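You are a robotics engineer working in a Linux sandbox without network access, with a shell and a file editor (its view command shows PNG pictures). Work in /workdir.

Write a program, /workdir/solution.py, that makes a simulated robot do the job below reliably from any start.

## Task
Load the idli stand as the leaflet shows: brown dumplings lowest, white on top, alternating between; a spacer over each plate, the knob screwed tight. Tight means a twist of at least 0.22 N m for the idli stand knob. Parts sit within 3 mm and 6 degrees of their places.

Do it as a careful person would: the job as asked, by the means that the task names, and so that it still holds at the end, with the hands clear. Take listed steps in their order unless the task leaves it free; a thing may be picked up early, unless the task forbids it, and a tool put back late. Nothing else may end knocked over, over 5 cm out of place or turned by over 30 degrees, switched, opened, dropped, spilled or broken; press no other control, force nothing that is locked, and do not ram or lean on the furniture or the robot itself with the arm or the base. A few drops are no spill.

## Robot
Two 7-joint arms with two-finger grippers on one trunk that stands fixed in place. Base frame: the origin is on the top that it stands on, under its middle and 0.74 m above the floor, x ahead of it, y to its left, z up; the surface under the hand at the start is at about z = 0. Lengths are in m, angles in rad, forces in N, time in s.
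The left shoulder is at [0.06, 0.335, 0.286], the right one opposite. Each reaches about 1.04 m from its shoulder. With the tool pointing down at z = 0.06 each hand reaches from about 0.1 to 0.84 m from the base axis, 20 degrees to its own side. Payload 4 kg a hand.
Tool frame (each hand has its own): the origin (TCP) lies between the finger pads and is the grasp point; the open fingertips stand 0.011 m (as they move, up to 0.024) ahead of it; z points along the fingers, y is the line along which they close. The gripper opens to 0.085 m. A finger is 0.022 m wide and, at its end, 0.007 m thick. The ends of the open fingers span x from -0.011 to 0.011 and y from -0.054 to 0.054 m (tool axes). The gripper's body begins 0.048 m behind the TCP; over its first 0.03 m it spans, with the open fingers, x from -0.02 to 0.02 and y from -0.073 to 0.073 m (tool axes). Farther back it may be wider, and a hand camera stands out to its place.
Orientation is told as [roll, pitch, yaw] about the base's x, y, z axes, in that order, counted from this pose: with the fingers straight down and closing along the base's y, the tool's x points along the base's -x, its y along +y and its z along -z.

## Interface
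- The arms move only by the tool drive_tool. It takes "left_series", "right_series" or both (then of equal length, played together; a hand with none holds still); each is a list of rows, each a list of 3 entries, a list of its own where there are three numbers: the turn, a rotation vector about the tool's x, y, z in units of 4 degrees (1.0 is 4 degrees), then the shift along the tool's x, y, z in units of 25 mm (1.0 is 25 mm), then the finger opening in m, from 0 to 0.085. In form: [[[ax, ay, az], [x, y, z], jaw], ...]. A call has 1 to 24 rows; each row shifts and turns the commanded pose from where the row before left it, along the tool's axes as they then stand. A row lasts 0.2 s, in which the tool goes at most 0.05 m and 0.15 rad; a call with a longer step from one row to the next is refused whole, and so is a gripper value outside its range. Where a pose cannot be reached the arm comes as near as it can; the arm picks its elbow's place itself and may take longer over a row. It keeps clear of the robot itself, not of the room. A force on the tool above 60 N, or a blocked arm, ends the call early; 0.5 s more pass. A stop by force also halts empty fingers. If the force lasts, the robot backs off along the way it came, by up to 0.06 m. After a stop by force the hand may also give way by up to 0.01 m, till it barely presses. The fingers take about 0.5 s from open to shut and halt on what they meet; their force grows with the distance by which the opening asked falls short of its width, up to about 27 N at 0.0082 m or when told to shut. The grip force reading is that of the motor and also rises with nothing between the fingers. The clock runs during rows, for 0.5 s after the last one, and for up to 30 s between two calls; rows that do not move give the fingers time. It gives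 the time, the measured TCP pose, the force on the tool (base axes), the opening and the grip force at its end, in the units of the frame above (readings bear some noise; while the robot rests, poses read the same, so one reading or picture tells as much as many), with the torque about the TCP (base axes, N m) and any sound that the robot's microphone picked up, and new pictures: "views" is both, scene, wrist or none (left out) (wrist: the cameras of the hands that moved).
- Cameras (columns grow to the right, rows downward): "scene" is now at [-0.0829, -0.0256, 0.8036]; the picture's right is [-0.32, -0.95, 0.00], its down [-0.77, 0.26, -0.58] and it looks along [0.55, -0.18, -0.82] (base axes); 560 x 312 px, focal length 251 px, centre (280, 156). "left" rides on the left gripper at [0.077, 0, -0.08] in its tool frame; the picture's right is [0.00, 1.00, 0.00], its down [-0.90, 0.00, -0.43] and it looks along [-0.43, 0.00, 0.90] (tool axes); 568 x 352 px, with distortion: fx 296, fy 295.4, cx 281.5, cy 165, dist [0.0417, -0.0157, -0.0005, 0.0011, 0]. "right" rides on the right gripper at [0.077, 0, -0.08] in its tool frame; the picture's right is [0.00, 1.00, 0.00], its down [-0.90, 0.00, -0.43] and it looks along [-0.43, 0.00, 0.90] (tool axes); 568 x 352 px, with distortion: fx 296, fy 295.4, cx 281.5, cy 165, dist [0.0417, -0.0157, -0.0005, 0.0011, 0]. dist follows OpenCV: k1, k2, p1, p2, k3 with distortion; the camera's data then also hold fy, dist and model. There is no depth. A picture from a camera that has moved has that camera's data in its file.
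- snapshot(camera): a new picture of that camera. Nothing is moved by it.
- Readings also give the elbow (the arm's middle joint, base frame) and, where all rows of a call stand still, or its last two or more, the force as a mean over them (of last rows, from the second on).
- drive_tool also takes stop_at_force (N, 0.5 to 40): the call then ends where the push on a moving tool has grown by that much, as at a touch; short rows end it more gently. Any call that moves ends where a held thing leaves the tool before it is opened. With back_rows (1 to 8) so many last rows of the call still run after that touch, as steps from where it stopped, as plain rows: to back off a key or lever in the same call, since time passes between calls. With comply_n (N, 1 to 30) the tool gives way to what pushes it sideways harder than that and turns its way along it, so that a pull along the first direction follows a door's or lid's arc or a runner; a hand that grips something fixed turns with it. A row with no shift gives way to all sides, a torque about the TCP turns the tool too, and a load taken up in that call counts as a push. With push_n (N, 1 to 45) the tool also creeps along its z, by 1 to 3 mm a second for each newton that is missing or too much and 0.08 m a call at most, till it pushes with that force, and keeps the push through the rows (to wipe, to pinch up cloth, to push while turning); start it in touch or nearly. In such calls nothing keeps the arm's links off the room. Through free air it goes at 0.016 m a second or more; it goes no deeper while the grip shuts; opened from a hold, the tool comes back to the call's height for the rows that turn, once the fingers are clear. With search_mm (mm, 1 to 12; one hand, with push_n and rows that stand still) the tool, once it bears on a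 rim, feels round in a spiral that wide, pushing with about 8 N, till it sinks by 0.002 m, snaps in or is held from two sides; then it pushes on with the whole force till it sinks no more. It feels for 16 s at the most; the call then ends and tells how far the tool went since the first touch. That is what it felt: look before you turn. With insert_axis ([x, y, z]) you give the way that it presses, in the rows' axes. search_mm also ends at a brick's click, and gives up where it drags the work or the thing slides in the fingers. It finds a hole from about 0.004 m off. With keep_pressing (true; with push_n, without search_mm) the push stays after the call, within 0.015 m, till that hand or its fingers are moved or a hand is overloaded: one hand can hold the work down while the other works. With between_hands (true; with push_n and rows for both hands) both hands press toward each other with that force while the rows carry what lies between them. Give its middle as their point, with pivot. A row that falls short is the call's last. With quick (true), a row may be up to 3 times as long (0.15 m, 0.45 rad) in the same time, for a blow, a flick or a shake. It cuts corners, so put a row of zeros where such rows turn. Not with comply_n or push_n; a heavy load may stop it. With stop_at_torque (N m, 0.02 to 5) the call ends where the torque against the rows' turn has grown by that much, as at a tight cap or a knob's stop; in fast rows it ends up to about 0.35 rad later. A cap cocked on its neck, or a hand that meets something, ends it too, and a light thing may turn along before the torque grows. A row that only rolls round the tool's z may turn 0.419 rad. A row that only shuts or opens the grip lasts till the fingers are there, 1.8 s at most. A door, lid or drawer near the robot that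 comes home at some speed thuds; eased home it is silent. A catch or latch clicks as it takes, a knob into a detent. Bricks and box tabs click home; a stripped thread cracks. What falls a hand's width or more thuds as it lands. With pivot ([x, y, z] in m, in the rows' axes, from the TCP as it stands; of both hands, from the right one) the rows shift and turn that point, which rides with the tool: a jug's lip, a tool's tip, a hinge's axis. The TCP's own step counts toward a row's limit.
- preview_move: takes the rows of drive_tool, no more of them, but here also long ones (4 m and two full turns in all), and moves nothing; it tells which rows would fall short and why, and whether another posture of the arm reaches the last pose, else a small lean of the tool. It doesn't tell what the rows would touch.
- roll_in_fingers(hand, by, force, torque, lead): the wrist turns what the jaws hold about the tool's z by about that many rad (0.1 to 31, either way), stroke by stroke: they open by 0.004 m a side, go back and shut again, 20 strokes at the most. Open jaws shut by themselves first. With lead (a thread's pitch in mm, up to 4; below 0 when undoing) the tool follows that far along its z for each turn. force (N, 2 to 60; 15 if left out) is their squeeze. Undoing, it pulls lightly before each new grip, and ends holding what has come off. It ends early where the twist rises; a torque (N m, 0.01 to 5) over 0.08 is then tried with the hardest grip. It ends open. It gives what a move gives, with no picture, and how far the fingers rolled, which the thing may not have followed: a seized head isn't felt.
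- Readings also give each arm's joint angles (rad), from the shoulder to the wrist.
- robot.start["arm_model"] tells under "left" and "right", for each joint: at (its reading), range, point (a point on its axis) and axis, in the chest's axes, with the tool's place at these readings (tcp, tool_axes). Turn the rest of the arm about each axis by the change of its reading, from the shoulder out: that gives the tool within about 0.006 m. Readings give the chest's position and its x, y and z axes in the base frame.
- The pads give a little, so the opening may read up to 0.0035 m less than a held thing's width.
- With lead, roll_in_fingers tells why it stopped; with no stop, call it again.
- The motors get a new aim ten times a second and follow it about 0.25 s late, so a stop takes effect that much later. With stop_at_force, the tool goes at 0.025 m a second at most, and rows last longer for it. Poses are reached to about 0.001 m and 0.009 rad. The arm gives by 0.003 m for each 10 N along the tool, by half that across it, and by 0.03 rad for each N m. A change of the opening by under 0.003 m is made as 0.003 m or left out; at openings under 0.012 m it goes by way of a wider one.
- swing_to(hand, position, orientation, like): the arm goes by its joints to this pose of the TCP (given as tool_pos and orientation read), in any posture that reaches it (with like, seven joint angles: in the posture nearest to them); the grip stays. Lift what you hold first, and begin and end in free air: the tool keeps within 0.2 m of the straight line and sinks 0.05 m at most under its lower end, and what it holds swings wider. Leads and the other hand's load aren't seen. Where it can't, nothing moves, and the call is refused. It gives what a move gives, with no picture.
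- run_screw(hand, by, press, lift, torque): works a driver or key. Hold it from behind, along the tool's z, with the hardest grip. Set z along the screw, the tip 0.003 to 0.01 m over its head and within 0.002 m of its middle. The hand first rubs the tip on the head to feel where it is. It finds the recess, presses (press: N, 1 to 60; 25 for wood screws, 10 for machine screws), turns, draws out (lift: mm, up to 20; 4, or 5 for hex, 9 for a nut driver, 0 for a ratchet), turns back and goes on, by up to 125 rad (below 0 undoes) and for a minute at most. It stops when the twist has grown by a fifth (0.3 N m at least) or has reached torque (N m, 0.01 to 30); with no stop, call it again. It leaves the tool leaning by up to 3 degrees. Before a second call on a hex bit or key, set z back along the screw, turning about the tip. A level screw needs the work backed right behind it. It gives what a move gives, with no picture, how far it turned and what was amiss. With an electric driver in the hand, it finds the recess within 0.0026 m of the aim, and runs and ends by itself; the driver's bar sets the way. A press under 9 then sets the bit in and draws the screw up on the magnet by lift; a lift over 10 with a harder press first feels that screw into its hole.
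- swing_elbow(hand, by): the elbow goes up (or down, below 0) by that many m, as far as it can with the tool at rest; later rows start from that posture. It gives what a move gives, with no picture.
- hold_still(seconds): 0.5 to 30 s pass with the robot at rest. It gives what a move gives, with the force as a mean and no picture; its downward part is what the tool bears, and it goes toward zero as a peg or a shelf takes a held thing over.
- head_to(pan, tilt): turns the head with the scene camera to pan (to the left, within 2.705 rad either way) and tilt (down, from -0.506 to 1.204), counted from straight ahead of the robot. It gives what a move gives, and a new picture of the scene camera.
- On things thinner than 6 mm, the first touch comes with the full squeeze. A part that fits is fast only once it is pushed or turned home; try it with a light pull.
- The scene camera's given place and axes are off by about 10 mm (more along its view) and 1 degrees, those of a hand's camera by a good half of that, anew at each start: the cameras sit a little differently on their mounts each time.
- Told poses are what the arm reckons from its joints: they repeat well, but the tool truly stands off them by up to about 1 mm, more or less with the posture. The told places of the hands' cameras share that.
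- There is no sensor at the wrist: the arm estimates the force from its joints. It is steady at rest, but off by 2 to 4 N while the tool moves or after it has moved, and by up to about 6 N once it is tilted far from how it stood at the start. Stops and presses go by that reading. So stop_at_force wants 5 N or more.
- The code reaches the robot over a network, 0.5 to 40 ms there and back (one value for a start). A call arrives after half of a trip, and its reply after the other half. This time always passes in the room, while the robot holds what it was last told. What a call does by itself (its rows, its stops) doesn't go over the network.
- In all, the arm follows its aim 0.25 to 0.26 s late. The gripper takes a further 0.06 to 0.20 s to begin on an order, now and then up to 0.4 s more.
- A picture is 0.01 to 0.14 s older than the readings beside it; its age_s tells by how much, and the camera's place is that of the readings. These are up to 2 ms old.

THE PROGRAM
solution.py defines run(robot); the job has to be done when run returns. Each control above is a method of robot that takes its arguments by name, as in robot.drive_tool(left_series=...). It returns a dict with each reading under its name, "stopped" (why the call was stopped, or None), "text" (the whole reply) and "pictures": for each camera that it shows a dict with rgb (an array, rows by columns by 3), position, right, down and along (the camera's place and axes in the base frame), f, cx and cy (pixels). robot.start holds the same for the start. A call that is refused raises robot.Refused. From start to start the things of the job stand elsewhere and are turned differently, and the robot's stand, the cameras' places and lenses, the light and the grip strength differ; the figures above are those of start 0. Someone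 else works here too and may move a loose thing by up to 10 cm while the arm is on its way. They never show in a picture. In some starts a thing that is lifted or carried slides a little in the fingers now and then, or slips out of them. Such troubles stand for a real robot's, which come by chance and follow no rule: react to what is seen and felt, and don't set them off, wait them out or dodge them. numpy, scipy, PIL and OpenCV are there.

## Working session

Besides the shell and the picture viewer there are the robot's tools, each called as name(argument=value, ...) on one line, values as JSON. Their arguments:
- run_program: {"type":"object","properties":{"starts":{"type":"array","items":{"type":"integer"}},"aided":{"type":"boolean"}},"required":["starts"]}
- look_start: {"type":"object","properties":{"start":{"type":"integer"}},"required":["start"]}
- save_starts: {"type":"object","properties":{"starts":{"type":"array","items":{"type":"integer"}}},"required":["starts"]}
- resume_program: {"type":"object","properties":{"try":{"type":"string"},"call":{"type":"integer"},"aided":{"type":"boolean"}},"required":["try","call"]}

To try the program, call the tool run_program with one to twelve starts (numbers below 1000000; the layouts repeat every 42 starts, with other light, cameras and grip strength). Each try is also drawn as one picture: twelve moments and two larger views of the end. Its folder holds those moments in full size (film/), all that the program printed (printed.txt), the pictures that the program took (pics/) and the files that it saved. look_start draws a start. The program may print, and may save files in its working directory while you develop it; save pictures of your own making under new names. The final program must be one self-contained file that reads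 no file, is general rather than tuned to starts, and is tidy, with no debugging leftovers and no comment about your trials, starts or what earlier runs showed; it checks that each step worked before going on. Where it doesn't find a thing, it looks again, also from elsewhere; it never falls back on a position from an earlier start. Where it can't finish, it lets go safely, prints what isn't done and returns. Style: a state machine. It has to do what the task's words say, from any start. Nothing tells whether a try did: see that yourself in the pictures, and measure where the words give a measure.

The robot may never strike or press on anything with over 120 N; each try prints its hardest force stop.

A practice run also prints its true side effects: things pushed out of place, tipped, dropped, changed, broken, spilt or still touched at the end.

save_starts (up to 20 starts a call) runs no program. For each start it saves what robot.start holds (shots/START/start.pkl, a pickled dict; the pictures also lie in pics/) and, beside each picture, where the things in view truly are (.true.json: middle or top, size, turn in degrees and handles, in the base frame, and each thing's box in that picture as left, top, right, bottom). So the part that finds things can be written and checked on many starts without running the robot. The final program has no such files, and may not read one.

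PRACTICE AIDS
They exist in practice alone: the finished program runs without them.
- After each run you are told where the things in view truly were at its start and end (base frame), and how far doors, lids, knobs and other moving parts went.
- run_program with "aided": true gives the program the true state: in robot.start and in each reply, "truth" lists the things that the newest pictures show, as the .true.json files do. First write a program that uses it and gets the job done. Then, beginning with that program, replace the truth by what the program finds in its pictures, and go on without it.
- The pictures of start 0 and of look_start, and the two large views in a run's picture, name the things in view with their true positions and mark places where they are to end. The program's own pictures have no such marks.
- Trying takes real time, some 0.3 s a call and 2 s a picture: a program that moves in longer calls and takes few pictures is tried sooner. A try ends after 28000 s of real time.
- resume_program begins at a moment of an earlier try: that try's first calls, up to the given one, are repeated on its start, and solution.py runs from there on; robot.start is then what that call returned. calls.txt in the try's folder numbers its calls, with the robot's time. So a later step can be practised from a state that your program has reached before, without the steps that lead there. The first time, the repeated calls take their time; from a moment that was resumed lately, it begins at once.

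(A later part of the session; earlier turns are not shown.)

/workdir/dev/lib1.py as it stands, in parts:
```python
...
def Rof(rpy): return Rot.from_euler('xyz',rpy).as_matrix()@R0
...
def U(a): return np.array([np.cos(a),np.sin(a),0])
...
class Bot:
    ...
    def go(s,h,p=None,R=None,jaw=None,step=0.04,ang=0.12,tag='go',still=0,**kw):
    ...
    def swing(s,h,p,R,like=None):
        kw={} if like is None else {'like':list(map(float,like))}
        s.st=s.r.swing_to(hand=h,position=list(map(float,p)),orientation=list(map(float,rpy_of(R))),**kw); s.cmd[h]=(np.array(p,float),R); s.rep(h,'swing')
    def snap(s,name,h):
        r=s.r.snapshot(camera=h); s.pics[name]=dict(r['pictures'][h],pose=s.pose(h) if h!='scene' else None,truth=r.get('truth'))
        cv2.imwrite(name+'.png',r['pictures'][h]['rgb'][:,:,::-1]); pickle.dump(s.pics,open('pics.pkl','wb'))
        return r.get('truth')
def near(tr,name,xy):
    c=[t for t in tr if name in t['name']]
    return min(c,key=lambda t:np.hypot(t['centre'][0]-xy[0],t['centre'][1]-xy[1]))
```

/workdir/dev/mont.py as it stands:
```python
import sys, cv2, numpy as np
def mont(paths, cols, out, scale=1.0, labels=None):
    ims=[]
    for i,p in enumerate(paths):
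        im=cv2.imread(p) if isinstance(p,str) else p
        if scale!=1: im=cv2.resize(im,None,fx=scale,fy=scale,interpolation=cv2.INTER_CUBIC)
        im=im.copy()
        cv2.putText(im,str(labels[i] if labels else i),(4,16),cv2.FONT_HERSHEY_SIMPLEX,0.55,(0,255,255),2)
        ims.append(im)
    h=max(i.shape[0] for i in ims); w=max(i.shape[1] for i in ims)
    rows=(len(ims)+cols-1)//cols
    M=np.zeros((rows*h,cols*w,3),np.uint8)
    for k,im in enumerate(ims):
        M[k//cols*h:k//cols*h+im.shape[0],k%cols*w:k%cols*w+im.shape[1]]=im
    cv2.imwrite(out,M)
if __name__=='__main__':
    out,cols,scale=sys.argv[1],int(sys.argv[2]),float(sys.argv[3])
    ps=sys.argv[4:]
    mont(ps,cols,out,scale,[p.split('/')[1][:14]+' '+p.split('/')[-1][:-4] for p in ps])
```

run_program(starts=[22], aided=true)

```text
start 22: the program ran to its end; ended at 56 s after 48 calls; force stops 0; side effects: none; picture: runs/007_start22/film.png
truly, at the start (base frame, m): idli stand foot middle [0.441, 0.159, 0.081], turned 78.0 degrees; idli plate middle [0.745, 0.066, 0.013], turned -178.0 degrees; brass spacer middle [0.515, -0.029, 0.009], turned 19.0 degrees; ragi dumpling middle [0.406, -0.028, 0.021], turned -173.0 degrees; ragi dumpling middle [0.348, -0.104, 0.021], turned -136.0 degrees; ragi dumpling middle [0.289, -0.18, 0.021], turned -99.0 degrees; ragi dumpling middle [0.204, -0.054, 0.021], turned -62.0 degrees; idli plate middle [0.684, -0.146, 0.013], turned -159.0 degrees; brass spacer middle [0.593, 0.126, 0.009], turned -103.0 degrees; ragi dumpling middle [0.424, -0.163, 0.021], turned -25.0 degrees; rice dumpling middle [0.339, -0.036, 0.021], turned 12.0 degrees; ragi dumpling middle [0.28, -0.113, 0.021], turned 49.0 degrees; rice dumpling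 middle [0.221, -0.189, 0.021], turned 86.0 degrees; idli plate middle [1.002, -0.066, 0.013], turned 168.0 degrees; brass spacer middle [0.219, 0.102, 0.009], turned -108.0 degrees; rice dumpling middle [0.415, -0.095, 0.021], turned 123.0 degrees
truly, at the end (base frame, m): idli stand foot middle [0.434, 0.161, 0.081], turned 78.0 degrees; idli plate middle [0.434, 0.161, 0.035], turned -179.0 degrees; brass spacer middle [0.515, -0.029, 0.009], turned 19.0 degrees; ragi dumpling middle [0.406, -0.028, 0.021], turned -173.0 degrees; ragi dumpling middle [0.348, -0.104, 0.021], turned -136.0 degrees; ragi dumpling middle [0.289, -0.18, 0.021], turned -99.0 degrees; ragi dumpling middle [0.204, -0.054, 0.021], turned -62.0 degrees; idli plate middle [0.684, -0.146, 0.013], turned -159.0 degrees; brass spacer middle [0.649, 0.155, 0.01], turned 74.0 degrees; ragi dumpling middle [0.424, -0.163, 0.021], turned -25.0 degrees; rice dumpling middle [0.339, -0.036, 0.021], turned 12.0 degrees; ragi dumpling middle [0.28, -0.113, 0.021], turned 49.0 degrees; rice dumpling middle [0.221, -0.189, 0.021], turned 86.0 degrees; idli plate middle [1.002, -0.066, 0.013], turned 168.0 degrees; brass spacer middle [0.219, 0.102, 0.009], turned -108.0 degrees; rice dumpling middle [0.415, -0.095, 0.021], turned 123.0 degrees
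top_z': [0.022, 0.048]} {'name': 'idli stand foot', 'centre': [0.443, 0.159, 0.081], 'size': [0.124, 0.124, 0.163], 'yaw': 77.0, 'tilt': 0, 'foot_top_z': [0.0, 0.163]}
[0.593 0.126 0.   ]
go       l [0.5878 0.128  0.0593] e [ 0.2  0.9 -0.7] 0.007 F [-2.5, 0.0, 1.7] T [-0.03, -0.4, 0.02] w 0.0399 0.1 t 42.7  
go       l [0.5875 0.1277 0.0272] e [-0.1  0.6 -0.8] 0.004 F [-1.8, -0.1, 1.7] T [0.03, -0.18, 0.02] w 0.0399 0.1 t 44.6  
shut     l [0.5876 0.1277 0.0276] e [-0.   0.6 -0.4] 0.004 F [-0.6, -0.1, 0.7] T [0.0, -0.03, 0.0] w 0.022 42.7 t 45.5  
go       l [0.4351 0.16   0.1947] e [-0.5 -0.1 -0.3] 0.004 F [-3.2, -1.8, 2.0] T [0.02, -0.19, 0.16] w 0.022 43.3 t 50.1  
{'name': 'brass spacer', 'centre': [0.441, 0.16, 0.176], 'size': [0.022, 0.021, 0.018], 'yaw': -102.0, 'tilt': 1, 'foot_top_z': [0.167, 0.185]} {'name': 'idli stand foot', 'centre': [0.434, 0.161, 0.081], 'size': [0.124, 0.124, 0.163], 'yaw': 78.0, 'tilt': 0, 'foot_top_z': [0.0, 0.163]}
go       l [0.4359 0.1601 0.19  ] e [ 0.3  0.  90. ] 0.004 F [-2.1, -0.9, 1.3] T [-0.02, -0.24, 0.23] w 0.022 42.5 t 51.4 stopped in row 3 (left hand): the force on the tool changed by as much as was asked; the commanded pose now lies on the row's line, as far along as the tool got 
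go       l [0.4359 0.16   0.19  ] e [ 3.0e-01 -1.0e-01  1.3e+02] 0.0 F [-1.0, -0.8, 2.7] T [-0.13, 0.11, 0.09] w 0.022 42.7 t 52.5 stopped in row 3 (left hand): the force on the tool changed by as much as was asked; the commanded pose now lies on the row's line, as far along as the tool got 
{'name': 'brass spacer', 'centre': [0.442, 0.159, 0.171], 'size': [0.022, 0.021, 0.018], 'yaw': -103.0, 'tilt': 2, 'foot_top_z': [0.162, 0.181]} {'name': 'idli plate', 'centre': [0.434, 0.161, 0.035], 'size': [0.16, 0.16, 0.026], 'yaw': -179.0, 'tilt': 0, 'foot_top_z': [0.022, 0.048]} {'name': 'idli stand foot', 'centre': [0.434, 0.161, 0.081], 'size': [0.124, 0.124, 0.163], 'yaw': 78.0, 'tilt': 0, 'foot_top_z': [0.0, 0.163]}
open     l [0.4359 0.16   0.1899] e [ 0.   0.  -0.1] 0.0 F [-0.9, -0.6, 2.2] T [-0.15, 0.08, 0.07] w 0.0395 0.1 t 53.8  
go       l [0.3859 0.1702 0.2492] e [-1.   0.3 -0.8] 0.003 F [-1.5, -0.9, 3.0] T [0.01, 0.1, 0.17] w 0.0395 0.1 t 54.7  
{'name': 'brass spacer', 'centre': [0.515, -0.029, 0.009], 'size': [0.022, 0.021, 0.018], 'yaw': 19.0, 'tilt': 0, 'foot_top_z': [0.0, 0.018]} {'name': 'idli stand foot', 'centre': [0.434, 0.161, 0.081], 'size': [0.124, 0.124, 0.163], 'yaw': 78.0, 'tilt': 0, 'foot_top_z': [0.0, 0.163]}
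```

```bash
cd /workdir; R=runs/007_start22; head -19 $R/printed.txt | sed -e "s/'size': \[[^]]*\], //g; s/the force on the tool changed.*got/FORCE/" | cut -c1-260;  python3 dev/mont.py dev/m1.png 3 1.0 $R/{p0,p1,p3,o3,o5,o6,p7,s1,os3}.png
```

```text
swing    r [ 0.4396 -0.0798  0.1198] e [-0.4  0.2 -0.2] 0.004 F [2.2, -2.1, -0.8] T [0.21, 0.22, 0.09] w 0.0851 0.1 t 12.4  
go       l [0.7393 0.067  0.0688] e [-0.3 -0.1 -1.2] 0.004 F [-1.4, -0.8, 1.3] T [-0.03, 0.0, 0.18] w 0.0399 0.2 t 16.3  
go       l [0.7395 0.0671 0.0381] e [-0.1  0.  -0.4] 0.002 F [-2.4, -0.5, 0.4] T [-0.04, -0.23, 0.0] w 0.0399 0.1 t 18.2  
shut     l [0.7395 0.0672 0.0379] e [-0.1  0.1 -0.6] 0.002 F [-1.1, 0.3, 0.9] T [-0.16, -0.08, -0.01] w 0.022 42.6 t 19.3  
go       l [0.7393 0.0674 0.0592] e [-0.3  0.3 -0.8] 0.003 F [-2.3, -0.5, 0.2] T [-0.13, -0.41, -0.01] w 0.022 42.7 t 21.1  
go       l [0.4352 0.1594 0.2047] e [-0.4 -0.7 -0.3] 0.002 F [-1.9, -1.1, 0.6] T [-0.01, -0.15, 0.17] w 0.022 42.7 t 26.4  
{'name': 'idli plate', 'centre': [0.441, 0.159, 0.18], 'yaw': -178.0, 'tilt': 0, 'foot_top_z': [0.167, 0.193]} {'name': 'idli stand foot', 'centre': [0.441, 0.159, 0.081], 'yaw': 78.0, 'tilt': 0, 'foot_top_z': [0.0, 0.163]}
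go       l [0.4352 0.1596 0.1896] e [-0.4 -0.5 -0.4] 0.002 F [-2.3, -0.6, 2.3] T [-0.01, 0.02, 0.14] w 0.022 42.5 t 27.7  
go       l [0.435  0.1594 0.0795] e [-0.6 -0.7 -0.5] 0.003 F [-2.4, -0.1, 1.4] T [-0.15, -0.13, -0.01] w 0.022 42.3 t 33.6  
{'name': 'idli plate', 'centre': [0.441, 0.159, 0.055], 'yaw': -179.0, 'tilt': 1, 'foot_top_z': [0.041, 0.069]} {'name': 'idli stand foot', 'centre': [0.441, 0.159, 0.081], 'yaw': 77.0, 'tilt': 0, 'foot_top_z': [0.0, 0.163]}
go       l [0.4367 0.1592 0.0627] e [ 1.1 -0.9 17.7] 0.01 F [-3.1, -0.9, 0.3] T [-0.21, 0.12, 0.08] w 0.022 42.7 t 36.4  
{'name': 'idli plate', 'centre': [0.443, 0.159, 0.038], 'yaw': -179.0, 'tilt': 1, 'foot_top_z': [0.023, 0.053]} {'name': 'idli stand foot', 'centre': [0.442, 0.159, 0.081], 'yaw': 77.0, 'tilt': 0, 'foot_top_z': [0.0, 0.163]}
open     l [0.4374 0.1588 0.0628] e [ 0.7 -0.4  0.1] 0.002 F [-3.0, -1.0, 2.8] T [-0.09, -0.06, 0.04] w 0.0399 0.0 t 37.5  
go       l [0.4324 0.1582 0.0701] e [ 44.7 -10.9 -52.6] 0.008 F [-1.0, -0.9, 1.7] T [0.06, -0.07, 0.07] w 0.0399 0.0 t 38.2  
{'name': 'idli plate', 'centre': [0.443, 0.158, 0.035], 'yaw': -179.0, 'tilt': 0, 'foot_top_z': [0.022, 0.048]} {'name': 'idli stand foot', 'centre': [0.443, 0.159, 0.081], 'yaw': 77.0, 'tilt': 0, 'foot_top_z': [0.0, 0.163]}
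[0.593 0.126 0.   ]
go       l [0.5878 0.128  0.0593] e [ 0.2  0.9 -0.7] 0.007 F [-2.5, 0.0, 1.7] T [-0.03, -0.4, 0.02] w 0.0399 0.1 t 42.7  
go       l [0.5875 0.1277 0.0272] e [-0.1  0.6 -0.8] 0.004 F [-1.8, -0.1, 1.7] T [0.03, -0.18, 0.02] w 0.0399 0.1 t 44.6  
shut     l [0.5876 0.1277 0.0276] e [-0.   0.6 -0.4] 0.004 F [-0.6, -0.1, 0.7] T [0.0, -0.03, 0.0] w 0.022 42.7 t 45.5  
```

View /workdir/dev/m1.png

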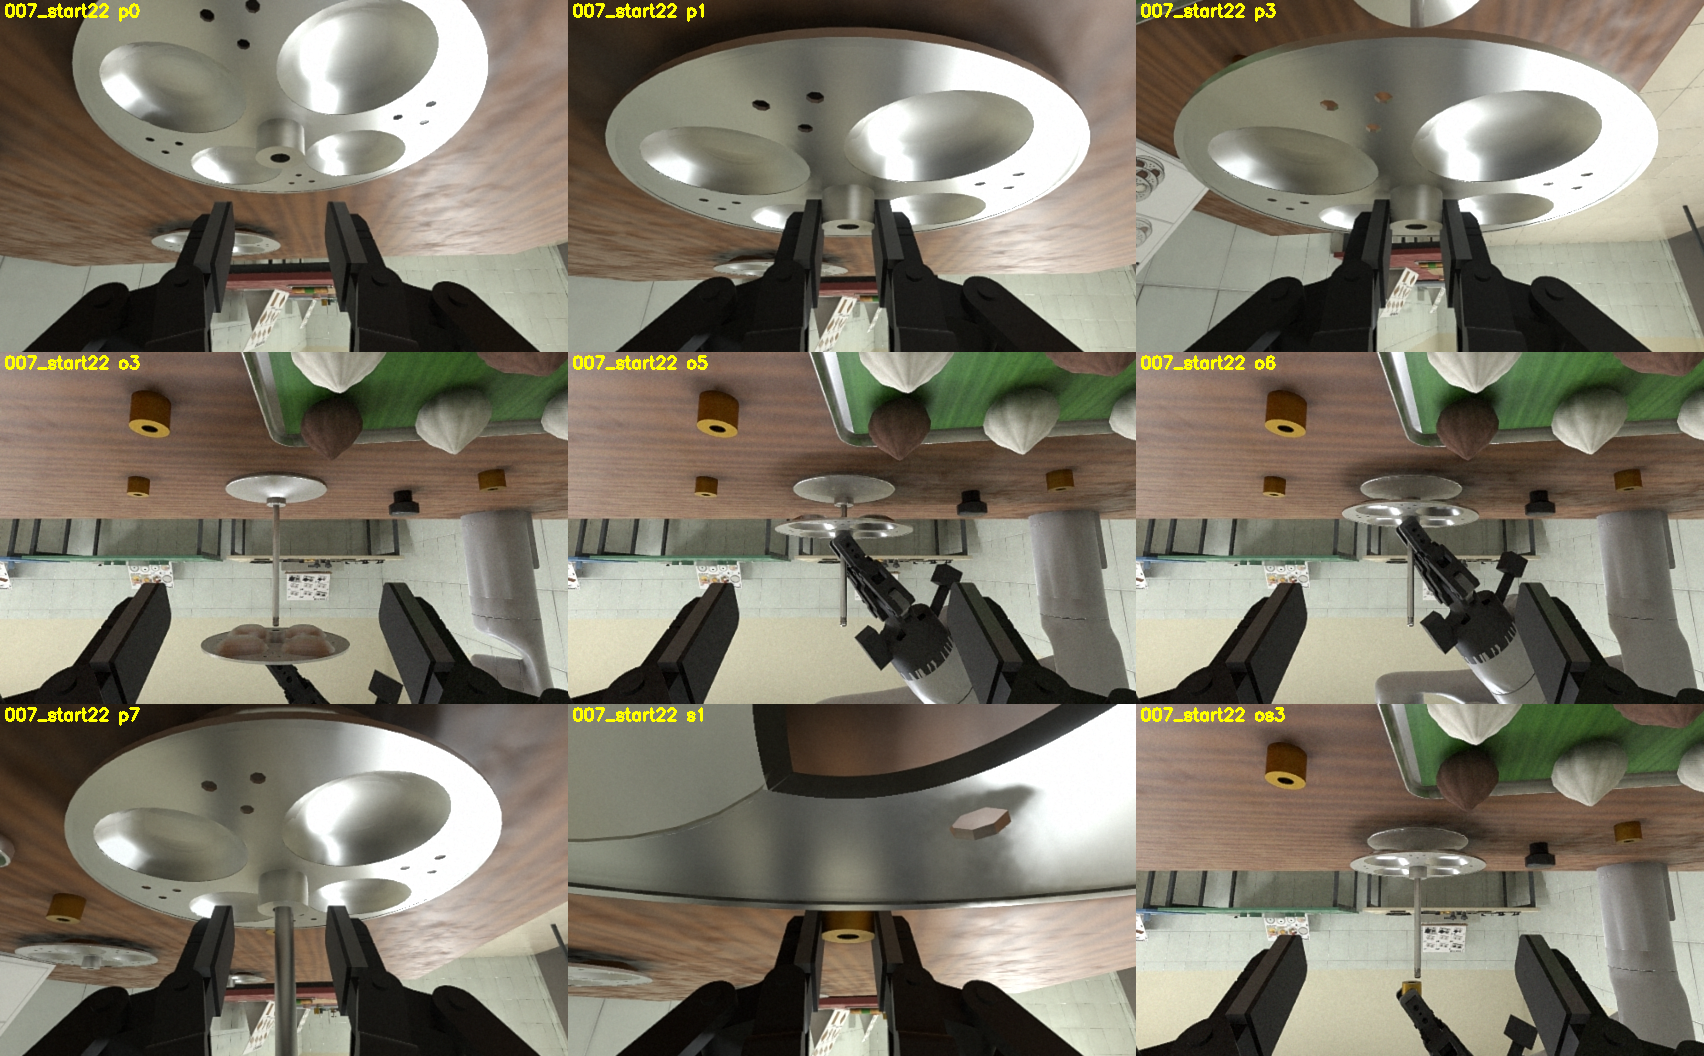

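```bash
cd /workdir; cat dev/lib1.py > solution.py; cat >> solution.py <<'E'
def run(robot):
    b=Bot(robot); h='right'
    b.go('left',[0.40,0.35,0.30],tag='')
    tr=robot.start['truth']
    ds=[t['centre'] for t in tr if 'dumpling' in t['name']]
    R=Rof([0,0,0.6]); b.go(h,[0.35,-0.1,0.25],R,jaw=0.05,tag='')
    for k,(c,w) in enumerate(zip(ds,[0.038,0.037,0.036,0.035,0.034,0.033,0.031,0.028,0.0])):
        P=np.array(c)*[1,1,0]
        b.go(h,P+0.08*Z,jaw=0.05,tag='')
        t=b.snap(f'd{k}a',h); d=near(t,'dumpling',P); P=np.array(d['centre'])*[1,1,0]
        b.go(h,P+0.08*Z,tag='')
        b.go(h,P+0.030*Z,step=0.02,tag='')
        b.go(h,jaw=w,still=3,tag=f'w{w}')
        b.go(h,P+0.06*Z,step=0.01,still=3,tag='lift')
        t=b.snap(f'd{k}b',h); e=near(t,'dumpling',P); print('   ',d['name'],d['yaw'],{a:v for a,v in e.items() if a!='name'})
        b.go(h,P+0.030*Z,step=0.01,tag='')
        b.go(h,jaw=0.05,tag='')
        b.go(h,P+0.08*Z,tag='')
    b.snap('end',h)
E
```

```text
(no output)
```

run_program(starts=[22], aided=true)

```text
start 22: the program ran to its end; ended at 96 s after 93 calls; force stops 0; side effects: idli dumpling8 broken; picture: runs/008_start22/film.png
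truly, at the start (base frame, m): idli stand foot middle [0.441, 0.159, 0.081], turned 78.0 degrees; idli plate middle [0.745, 0.066, 0.013], turned -178.0 degrees; brass spacer middle [0.515, -0.029, 0.009], turned 19.0 degrees; ragi dumpling middle [0.406, -0.028, 0.021], turned -173.0 degrees; ragi dumpling middle [0.348, -0.104, 0.021], turned -136.0 degrees; ragi dumpling middle [0.289, -0.18, 0.021], turned -99.0 degrees; ragi dumpling middle [0.204, -0.054, 0.021], turned -62.0 degrees; idli plate middle [0.684, -0.146, 0.013], turned -159.0 degrees; brass spacer middle [0.593, 0.126, 0.009], turned -103.0 degrees; ragi dumpling middle [0.424, -0.163, 0.021], turned -25.0 degrees; rice dumpling middle [0.339, -0.036, 0.021], turned 12.0 degrees; ragi dumpling middle [0.28, -0.113, 0.021], turned 49.0 degrees; rice dumpling middle [0.221, -0.189, 0.021], turned 86.0 degrees; idli plate middle [1.002, -0.066, 0.013], turned 168.0 degrees; brass spacer middle [0.219, 0.102, 0.009], turned -108.0 degrees; rice dumpling middle [0.415, -0.095, 0.021], turned 123.0 degrees
truly, at the end (base frame, m): idli stand foot middle [0.441, 0.159, 0.081], turned 78.0 degrees; idli plate middle [0.745, 0.066, 0.013], turned -178.0 degrees; brass spacer middle [0.515, -0.029, 0.009], turned 19.0 degrees; ragi dumpling middle [0.406, -0.028, 0.021], turned -173.0 degrees; ragi dumpling middle [0.348, -0.104, 0.021], turned -135.0 degrees; ragi dumpling middle [0.289, -0.18, 0.021], turned -100.0 degrees; ragi dumpling middle [0.204, -0.054, 0.021], turned -62.0 degrees; idli plate middle [0.684, -0.146, 0.013], turned -159.0 degrees; brass spacer middle [0.593, 0.126, 0.009], turned -103.0 degrees; ragi dumpling middle [0.424, -0.163, 0.021], turned -25.0 degrees; rice dumpling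 middle [0.338, -0.036, 0.021], turned 13.0 degrees; ragi dumpling middle [0.281, -0.113, 0.021], turned 49.0 degrees; rice dumpling middle [0.221, -0.189, 0.021], turned 86.0 degrees; idli plate middle [1.002, -0.066, 0.013], turned 168.0 degrees; brass spacer middle [0.219, 0.102, 0.009], turned -108.0 degrees; rice dumpling middle [0.415, -0.095, 0.021], turned 123.0 degrees
8  
    ragi dumpling -99.0 {'centre': [0.289, -0.18, 0.021], 'size': [0.037, 0.037, 0.033], 'yaw': -99.0, 'tilt': 0, 'foot_top_z': [0.004, 0.037]}
w0.035   r [ 0.2039 -0.054   0.0293] e [-0.1  0.  -0.7] 0.006 F [0.9, 0.3, -0.2] T [0.11, 0.09, -0.01] w 0.0353 0.5 t 39.1  
lift     r [ 0.2035 -0.0543  0.0594] e [-0.5 -0.3 -0.6] 0.006 F [1.4, 0.4, -0.7] T [0.08, 0.16, -0.01] w 0.0353 0.0 t 40.8  
    ragi dumpling -62.0 {'centre': [0.204, -0.055, 0.051], 'size': [0.037, 0.037, 0.033], 'yaw': -62.0, 'tilt': 0, 'foot_top_z': [0.034, 0.067]}
w0.034   r [ 0.424  -0.1636  0.0291] e [ 0.  -0.6 -0.9] 0.004 F [0.6, -0.4, 0.8] T [0.29, 0.1, 0.03] w 0.0333 1.6 t 51.1  
lift     r [ 0.423  -0.1637  0.0592] e [-1.  -0.7 -0.8] 0.004 F [0.8, -1.7, -1.4] T [0.36, 0.0, 0.06] w 0.0336 1.5 t 52.8  
    ragi dumpling -25.0 {'centre': [0.424, -0.163, 0.05], 'size': [0.037, 0.037, 0.033], 'yaw': -25.0, 'tilt': 0, 'foot_top_z': [0.034, 0.067]}
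w0.033   r [ 0.3386 -0.0362  0.0287] e [-0.4 -0.2 -1.3] 0.005 F [0.3, -1.0, -0.4] T [0.26, -0.07, 0.03] w 0.0336 1.1 t 60.9  
lift     r [ 0.3389 -0.0371  0.0586] e [-0.1 -1.1 -1.4] 0.002 F [1.2, -0.5, -1.8] T [0.25, 0.05, 0.04] w 0.0336 1.3 t 62.6  
    rice dumpling 12.0 {'centre': [0.339, -0.037, 0.051], 'size': [0.037, 0.037, 0.033], 'yaw': 13.0, 'tilt': 1, 'foot_top_z': [0.034, 0.067]}
w0.031   r [ 0.2794 -0.1139  0.029 ] e [-0.6 -0.9 -1. ] 0.004 F [0.2, 0.2, -0.9] T [0.28, -0.01, 0.11] w 0.0311 1.7 t 71.0  
lift     r [ 0.2795 -0.1134  0.0588] e [-0.5 -0.4 -1.2] 0.004 F [0.9, -0.8, -1.1] T [0.18, 0.08, -0.08] w 0.0311 2.4 t 72.7  
    ragi dumpling 49.0 {'centre': [0.281, -0.113, 0.05], 'size': [0.037, 0.037, 0.033], 'yaw': 49.0, 'tilt': 0, 'foot_top_z': [0.034, 0.067]}
w0.028   r [ 0.2225 -0.1878  0.0633] e [ 0.  -0.1  0. ] 0.0 F [0.1, 0.4, 0.2] T [0.05, -0.1, 0.1] w 0.028 0.1 t 82.1  
lift     r [ 0.2218 -0.1887  0.0602] e [0.8 0.3 0.2] 0.013 F [-0.3, -0.2, -0.1] T [0.23, -0.14, 0.16] w 0.028 0.1 t 83.6  
    rice dumpling 86.0 {'centre': [0.221, -0.189, 0.021], 'size': [0.037, 0.037, 0.033], 'yaw': 86.0, 'tilt': 0, 'foot_top_z': [0.004, 0.037]}
w0.0     r [ 0.415  -0.0942  0.0317] e [0.  0.8 1.7] 0.003 F [-0.3, 0.0, 2.1] T [0.08, 0.04, 0.13] w 0.0133 31.6 t 91.4  
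lift     r [ 0.4148 -0.0945  0.0603] e [-0.2  0.5  0.3] 0.003 F [0.9, -0.9, -0.5] T [0.11, 0.01, -0.02] w 0.0133 42.4 t 93.1  
    rice dumpling 123.0 {'centre': [0.415, -0.095, 0.049], 'size': [0.037, 0.037, 0.033], 'yaw': 123.0, 'tilt': 0, 'foot_top_z': [0.032, 0.066]}
```

```bash
cd /workdir; R=runs/008_start22; head -9 $R/printed.txt | sed -e "s/'size': \[[^]]*\], //g" | cut -c1-170; tail -6 $R/printed.txt | head -2 | cut -c1-300; grep -n "" $R/calls.txt | sed -n 70,84p;  python3 dev/mont.py dev/m1.png 3 0.8 $R/{d4a,d4b,d6b,d7a,d7b,d8b}.png
```

```text
w0.038   r [ 0.4054 -0.0278  0.0298] e [-0.6  0.2 -0.2] 0.005 F [1.5, -0.2, -0.3] T [0.24, 0.25, 0.07] w 0.0381 0.0 t 8.9  
lift     r [ 0.4059 -0.0278  0.0598] e [-0.1  0.2 -0.2] 0.005 F [0.7, -0.9, -0.8] T [0.29, 0.14, 0.01] w 0.0385 0.1 t 10.7  
    ragi dumpling -173.0 {'centre': [0.406, -0.028, 0.021], 'yaw': -173.0, 'tilt': 0, 'foot_top_z': [0.004, 0.037]}
w0.037   r [ 0.3474 -0.1042  0.0295] e [-0.6 -0.2 -0.5] 0.007 F [-0.3, -0.2, -0.8] T [0.23, -0.08, 0.06] w 0.0371 0.0 t 18.5  
lift     r [ 0.3474 -0.1043  0.0596] e [-0.6 -0.3 -0.4] 0.007 F [0.4, 0.3, -0.5] T [0.19, -0.01, 0.02] w 0.0371 0.2 t 20.2  
    ragi dumpling -136.0 {'centre': [0.348, -0.104, 0.021], 'yaw': -136.0, 'tilt': 0, 'foot_top_z': [0.004, 0.037]}
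w0.036   r [ 0.2888 -0.1799  0.0289] e [-0.2  0.1 -1.1] 0.007 F [1.1, 0.4, -0.4] T [0.1, 0.18, 0.1] w 0.036 0.2 t 28.0  
lift     r [ 0.2887 -0.1802  0.0595] e [-0.3 -0.2 -0.5] 0.007 F [1.3, 0.0, -0.5] T [0.13, 0.11, 0.13] w 0.0364 0.0 t 29.8  
    ragi dumpling -99.0 {'centre': [0.289, -0.18, 0.021], 'yaw': -99.0, 'tilt': 0, 'foot_top_z': [0.004, 0.037]}
w0.028   r [ 0.2225 -0.1878  0.0633] e [ 0.  -0.1  0. ] 0.0 F [0.1, 0.4, 0.2] T [0.05, -0.1, 0.1] w 0.028 0.1 t 82.1  
lift     r [ 0.2218 -0.1887  0.0602] e [0.8 0.3 0.2] 0.013 F [-0.3, -0.2, -0.1] T [0.23, -0.14, 0.16] w 0.028 0.1 t 83.6  
70:70 73.9 s drive_tool
71:71 74.8 s drive_tool
72:72 75.8 s drive_tool
73:73 76.9 s drive_tool
74:74 76.9 s snapshot
75:75 77.7 s drive_tool
76:76 80.4 s drive_tool
77:77 82.1 s drive_tool
78:78 83.6 s drive_tool
79:79 83.7 s snapshot
80:80 84.4 s drive_tool
81:81 85.3 s drive_tool
82:82 86.1 s drive_tool
83:83 88.0 s drive_tool
84:84 88.0 s snapshot
```

View /workdir/dev/m1.png

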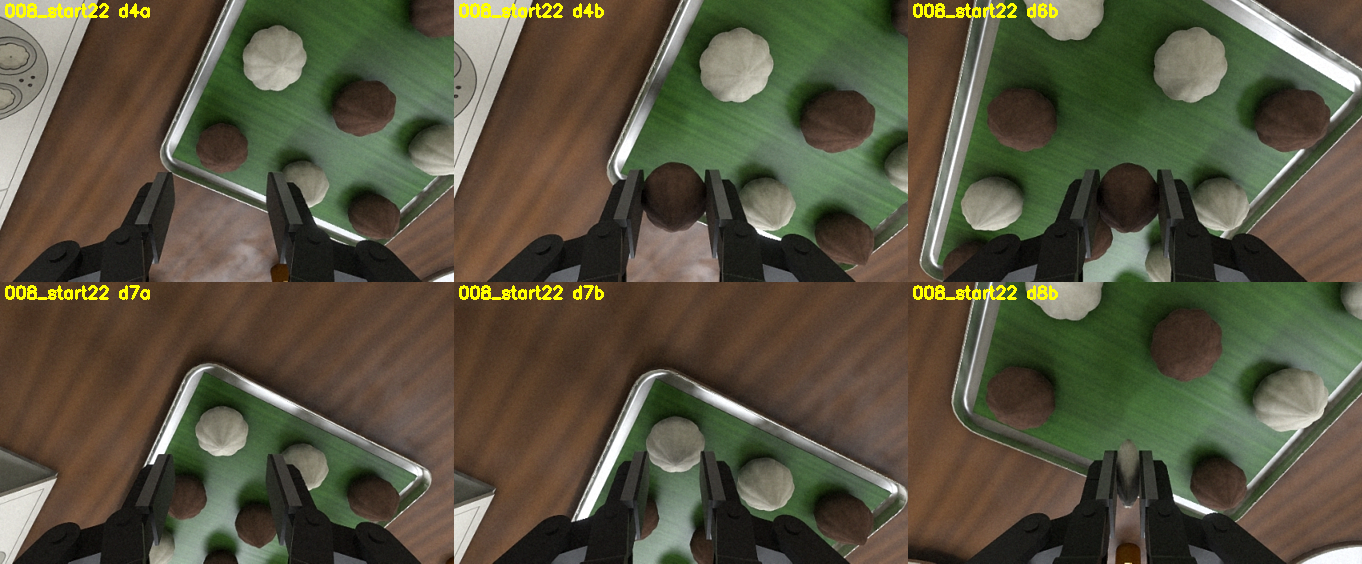

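```bash
cd /workdir; cat > dev/top.py <<'E'
import pickle,numpy as np,cv2,sys
sys.path.insert(0,'/workdir/dev')
from mont import mont
def top(p,z=0,res=0.004,x0=-0.3,x1=1.4,y0=-0.95,y1=0.95):
    X,Y=np.meshgrid(np.arange(x1,x0,-res),np.arange(y1,y0,-res),indexing='ij')
    q=(np.stack([X,Y,np.full_like(X,z)],-1)-p['position'])@np.array([p['right'],p['down'],p['along']]).T
    u=p['f']*q[...,0]/np.maximum(q[...,2],1e-3)+p['cx']; v=p['f']*q[...,1]/np.maximum(q[...,2],1e-3)+p['cy']
    im=cv2.remap(p['rgb'][:,:,::-1].copy(),u.astype('f'),v.astype('f'),cv2.INTER_LINEAR)
    for x in np.arange(-0.2,1.4,0.2):
        for y in np.arange(-0.8,0.9,0.2): cv2.drawMarker(im,(int((y1-y)/res),int((x1-x)/res)),(255,255,0) if abs(x)+abs(y)>0.01 else (0,0,255),cv2.MARKER_CROSS,5)
    return im
if __name__=='__main__':
    S=[0,1,10,11,20,27]
    mont([top(pickle.load(open(f'shots/{s}/start.pkl','rb'))['pictures']['scene']) for s in S],3,'dev/m1.png',1,S)
E
python3 dev/top.py
```

```text
(no output)
```

View /workdir/dev/m1.png

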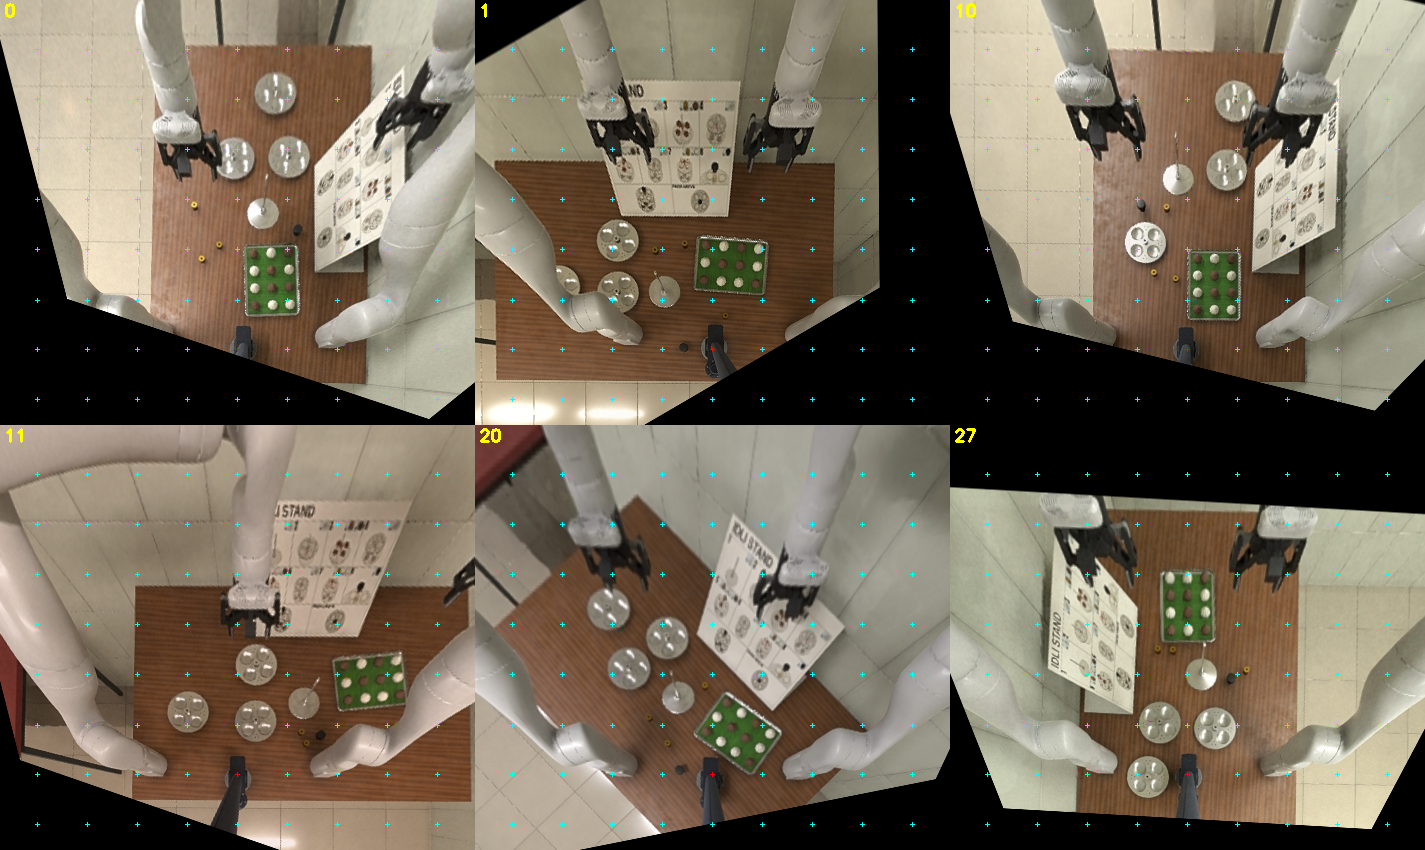

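View /workdir/runs/008_start22/film.png

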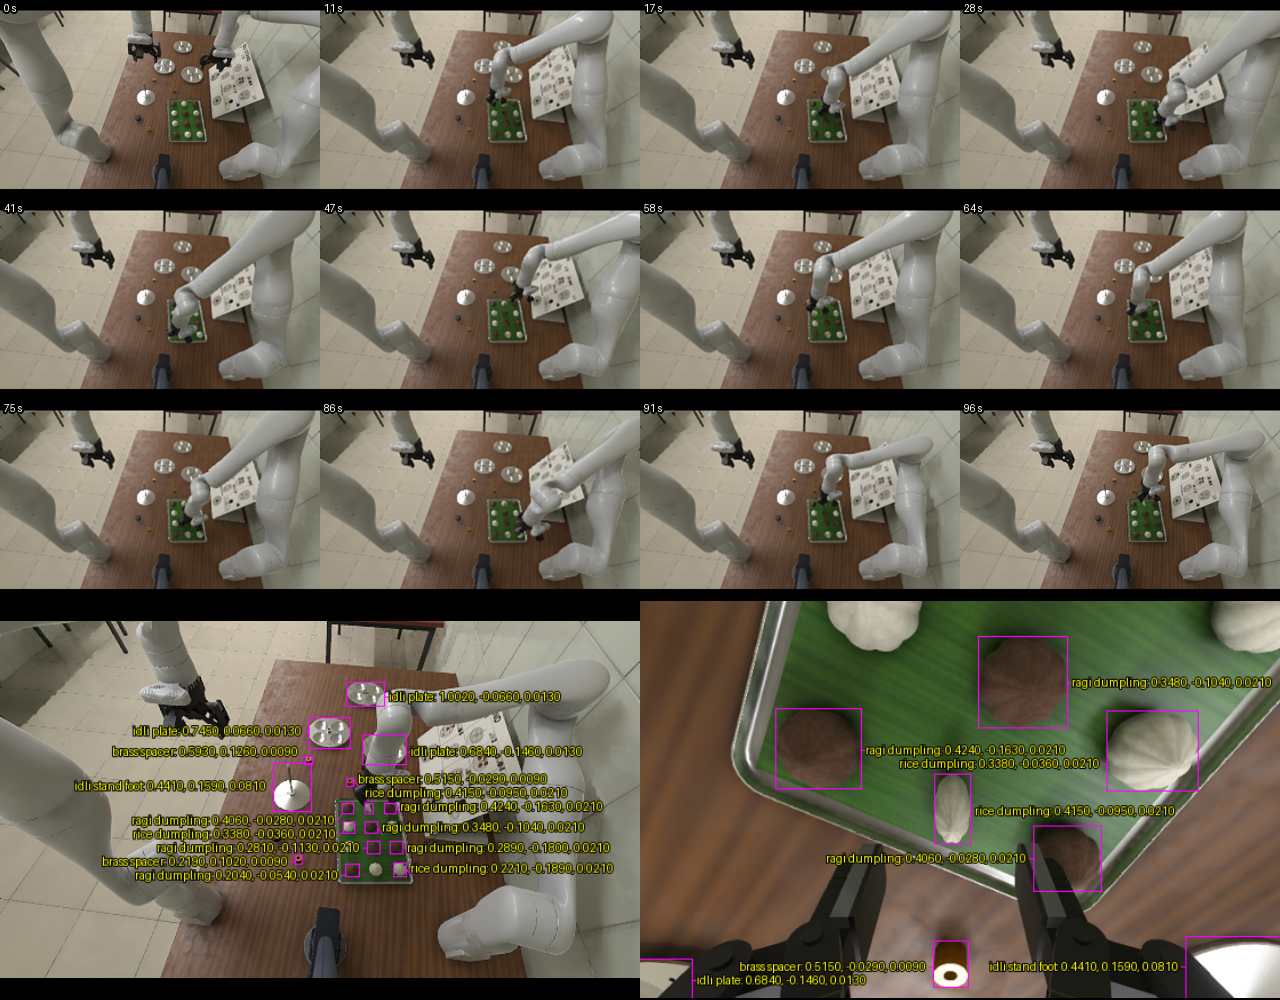

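```bash
cd /workdir; cat > dev/tri.py <<'E'
import json,numpy as np,cv2,sys
def ray(f,uv):
    p=json.load(open(f)); K=np.array([[p['f'],0,p['cx']],[0,p.get('fy',p['f']),p['cy']],[0,0,1]])
    q=cv2.undistortPoints(np.array(uv,float).reshape(-1,1,2),K,np.array(p.get('dist',[0]*5),float)).reshape(2)
    d=np.array([p['right'],p['down'],p['along']]).T@np.r_[q,1]; return np.array(p['position']),d/np.linalg.norm(d)
def tri(obs):
    A=np.zeros((3,3));b=np.zeros(3)
    for f,uv in obs:
        o,d=ray(f,uv); M=np.eye(3)-np.outer(d,d); A+=M;b+=M@o
    return np.linalg.solve(A,b).round(3)
R='runs/004_start1/pics/'
print('top right',tri([(R+'002_left.json',(1,311)),(R+'003_left.json',(129,307)),(R+'006_left.json',(254,304))]))
print('top left',tri([(R+'002_left.json',(433,308)),(R+'003_left.json',(559,305))]))
print('bottom right',tri([(R+'007_left.json',(244,43)),(R+'008_left.json',(80,40))]))
print('bottom left',tri([(R+'009_left.json',(488,43)),(R+'002_left.json',(434,3))]))
print('wall',tri([(R+'002_left.json',(485,238)),(R+'003_left.json',(568,238))]),tri([(R+'003_left.json',(57,239)),(R+'006_left.json',(137,237))]))
o,d=ray(R+'003_left.json',(60,127)); print('table edge',o-d*o[2]/d[2])
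E
python3 dev/tri.py; python3 dev/mont.py dev/m1.png 3 1.0 shots/{1,11,24,27,14,20}/pics/000_right.png
```

```text
top right [ 0.674 -0.047  0.266]
top left [0.669 0.366 0.265]
bottom right [ 0.526 -0.047  0.005]
bottom left [0.525 0.371 0.008]
wall [0.787 0.519 0.164] [ 0.819 -0.249  0.157]
table edge [ 0.73919563 -0.25056531  0.        ]
```

View /workdir/dev/m1.png

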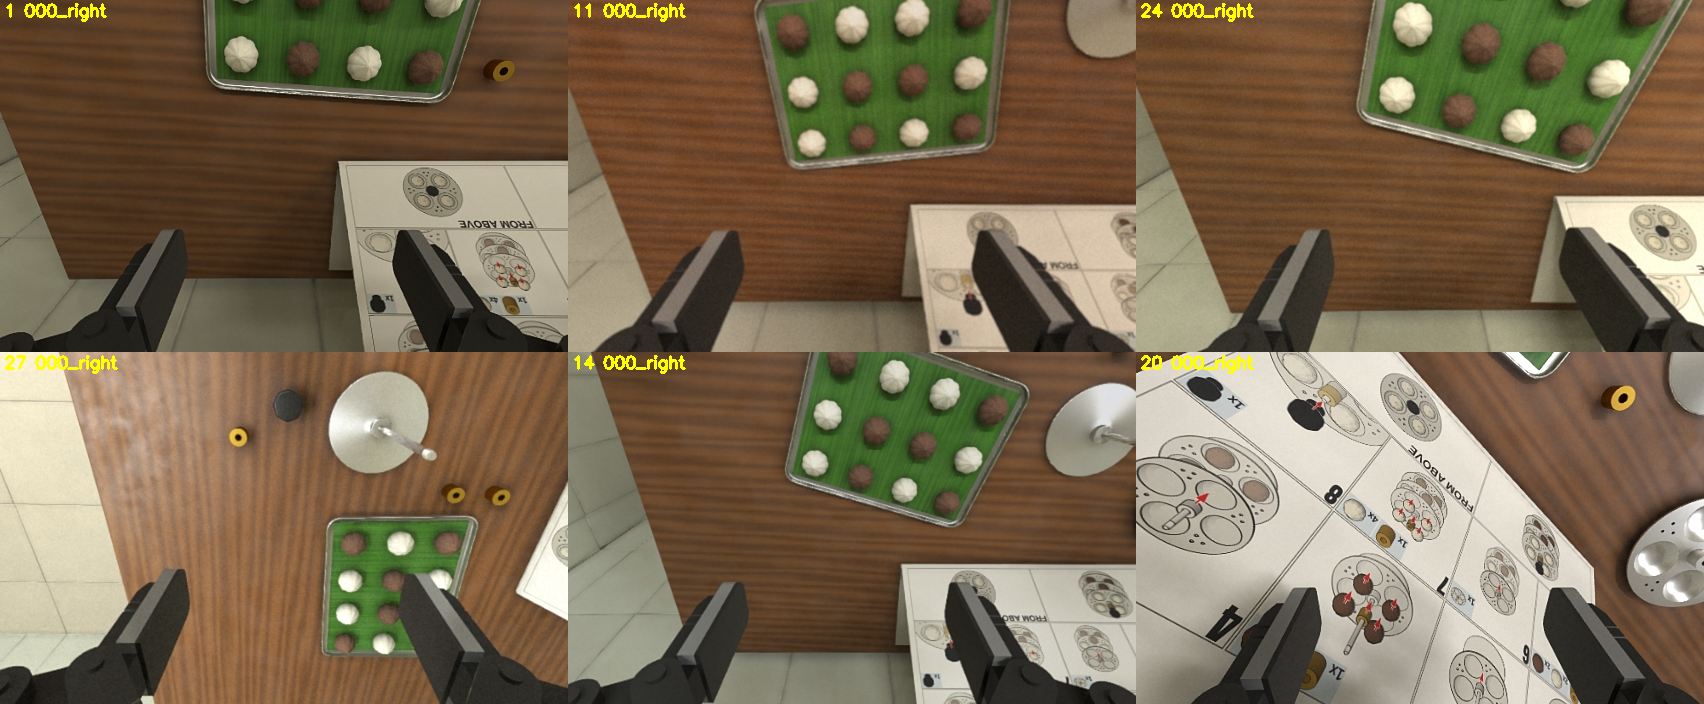

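```bash
cd /workdir; cat dev/lib1.py > solution.py; cat >> solution.py <<'E'
def short(t): return (t['name'][-6:],t['centre'],t['tilt'],t['yaw'])
def run(robot):
    b=Bot(robot); h='left'
    b.go('right',[0.35,-0.35,0.32],tag='')
    th=np.radians(40); a=-0.5; R=Rof([0,th,a+np.pi]); off=-0.0064*U(a)
    P=np.array([0.756,0.053,0]); S=np.array([0.545,-0.067,0])
    b.go(h,[0.5,0.1,0.33],tag='')
    b.swing(h,P+off+0.3*Z,R,like=[0.4,0.5,0,1.4,0,0.6,0]); print(b.st['left_joint angles'])
    b.go(h,S+off+0.22*Z,tag=''); b.snap('r0',h)
    b.go(h,P+off+0.22*Z,jaw=0.04,tag='')
    b.go(h,P+off+0.07*Z,tag=''); b.snap('p0',h)
    b.go(h,P+off+0.0385*Z,step=0.01,stop_at_force=8,tag='')
    b.go(h,jaw=0,tag='shut'); b.snap('p1',h)
    b.go(h,P+off+0.22*Z,tag='')
    b.go(h,S+off+0.22*Z,tag='')
    for k,(dx,dy) in enumerate([(0,0),(1,0),(2,0),(0,2),(3,0),(0,-3)]):
        t=b.snap('x',h); S=np.array(near(t,'foot',S)['centre'])*[1,1,0]
        T=S+off+np.array([dx,dy,0])/1000
        b.go(h,T+0.205*Z,step=0.01,still=2,tag=''); t=b.snap(f'h{k}',h); print(dx,dy,short(near(t,'plate',S)),short(near(t,'foot',S)))
        b.go(h,T+0.18*Z,step=0.003,stop_at_force=5); t=b.snap(f'i{k}',h); print('    ',short(near(t,'plate',S)),short(near(t,'foot',S)))
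        b.go(h,T+0.205*Z,step=0.01,tag='')
    t=b.snap('x',h); S=np.array(near(t,'foot',S)['centre'])*[1,1,0]; T=S+off
    b.go(h,T+0.205*Z,step=0.01,still=2,tag='')
    b.go(h,T+0.07*Z,step=0.005,stop_at_force=6)
    b.go(h,T+0.055*Z,step=0.002,stop_at_force=6); t=b.snap('p6',h); print('    ',short(near(t,'plate',S)),short(near(t,'foot',S)))
    b.go(h,jaw=0.04,tag='open')
    b.go(h,b.cmd[h][0]+0.06*Z); b.snap('p7',h)
    b.go(h,b.cmd[h][0]+0.09*Z); t=b.snap('p8',h); print('    ',short(near(t,'plate',S)),short(near(t,'foot',S))); print(b.st['left_joint angles'])
E
```

```text
(no output)
```

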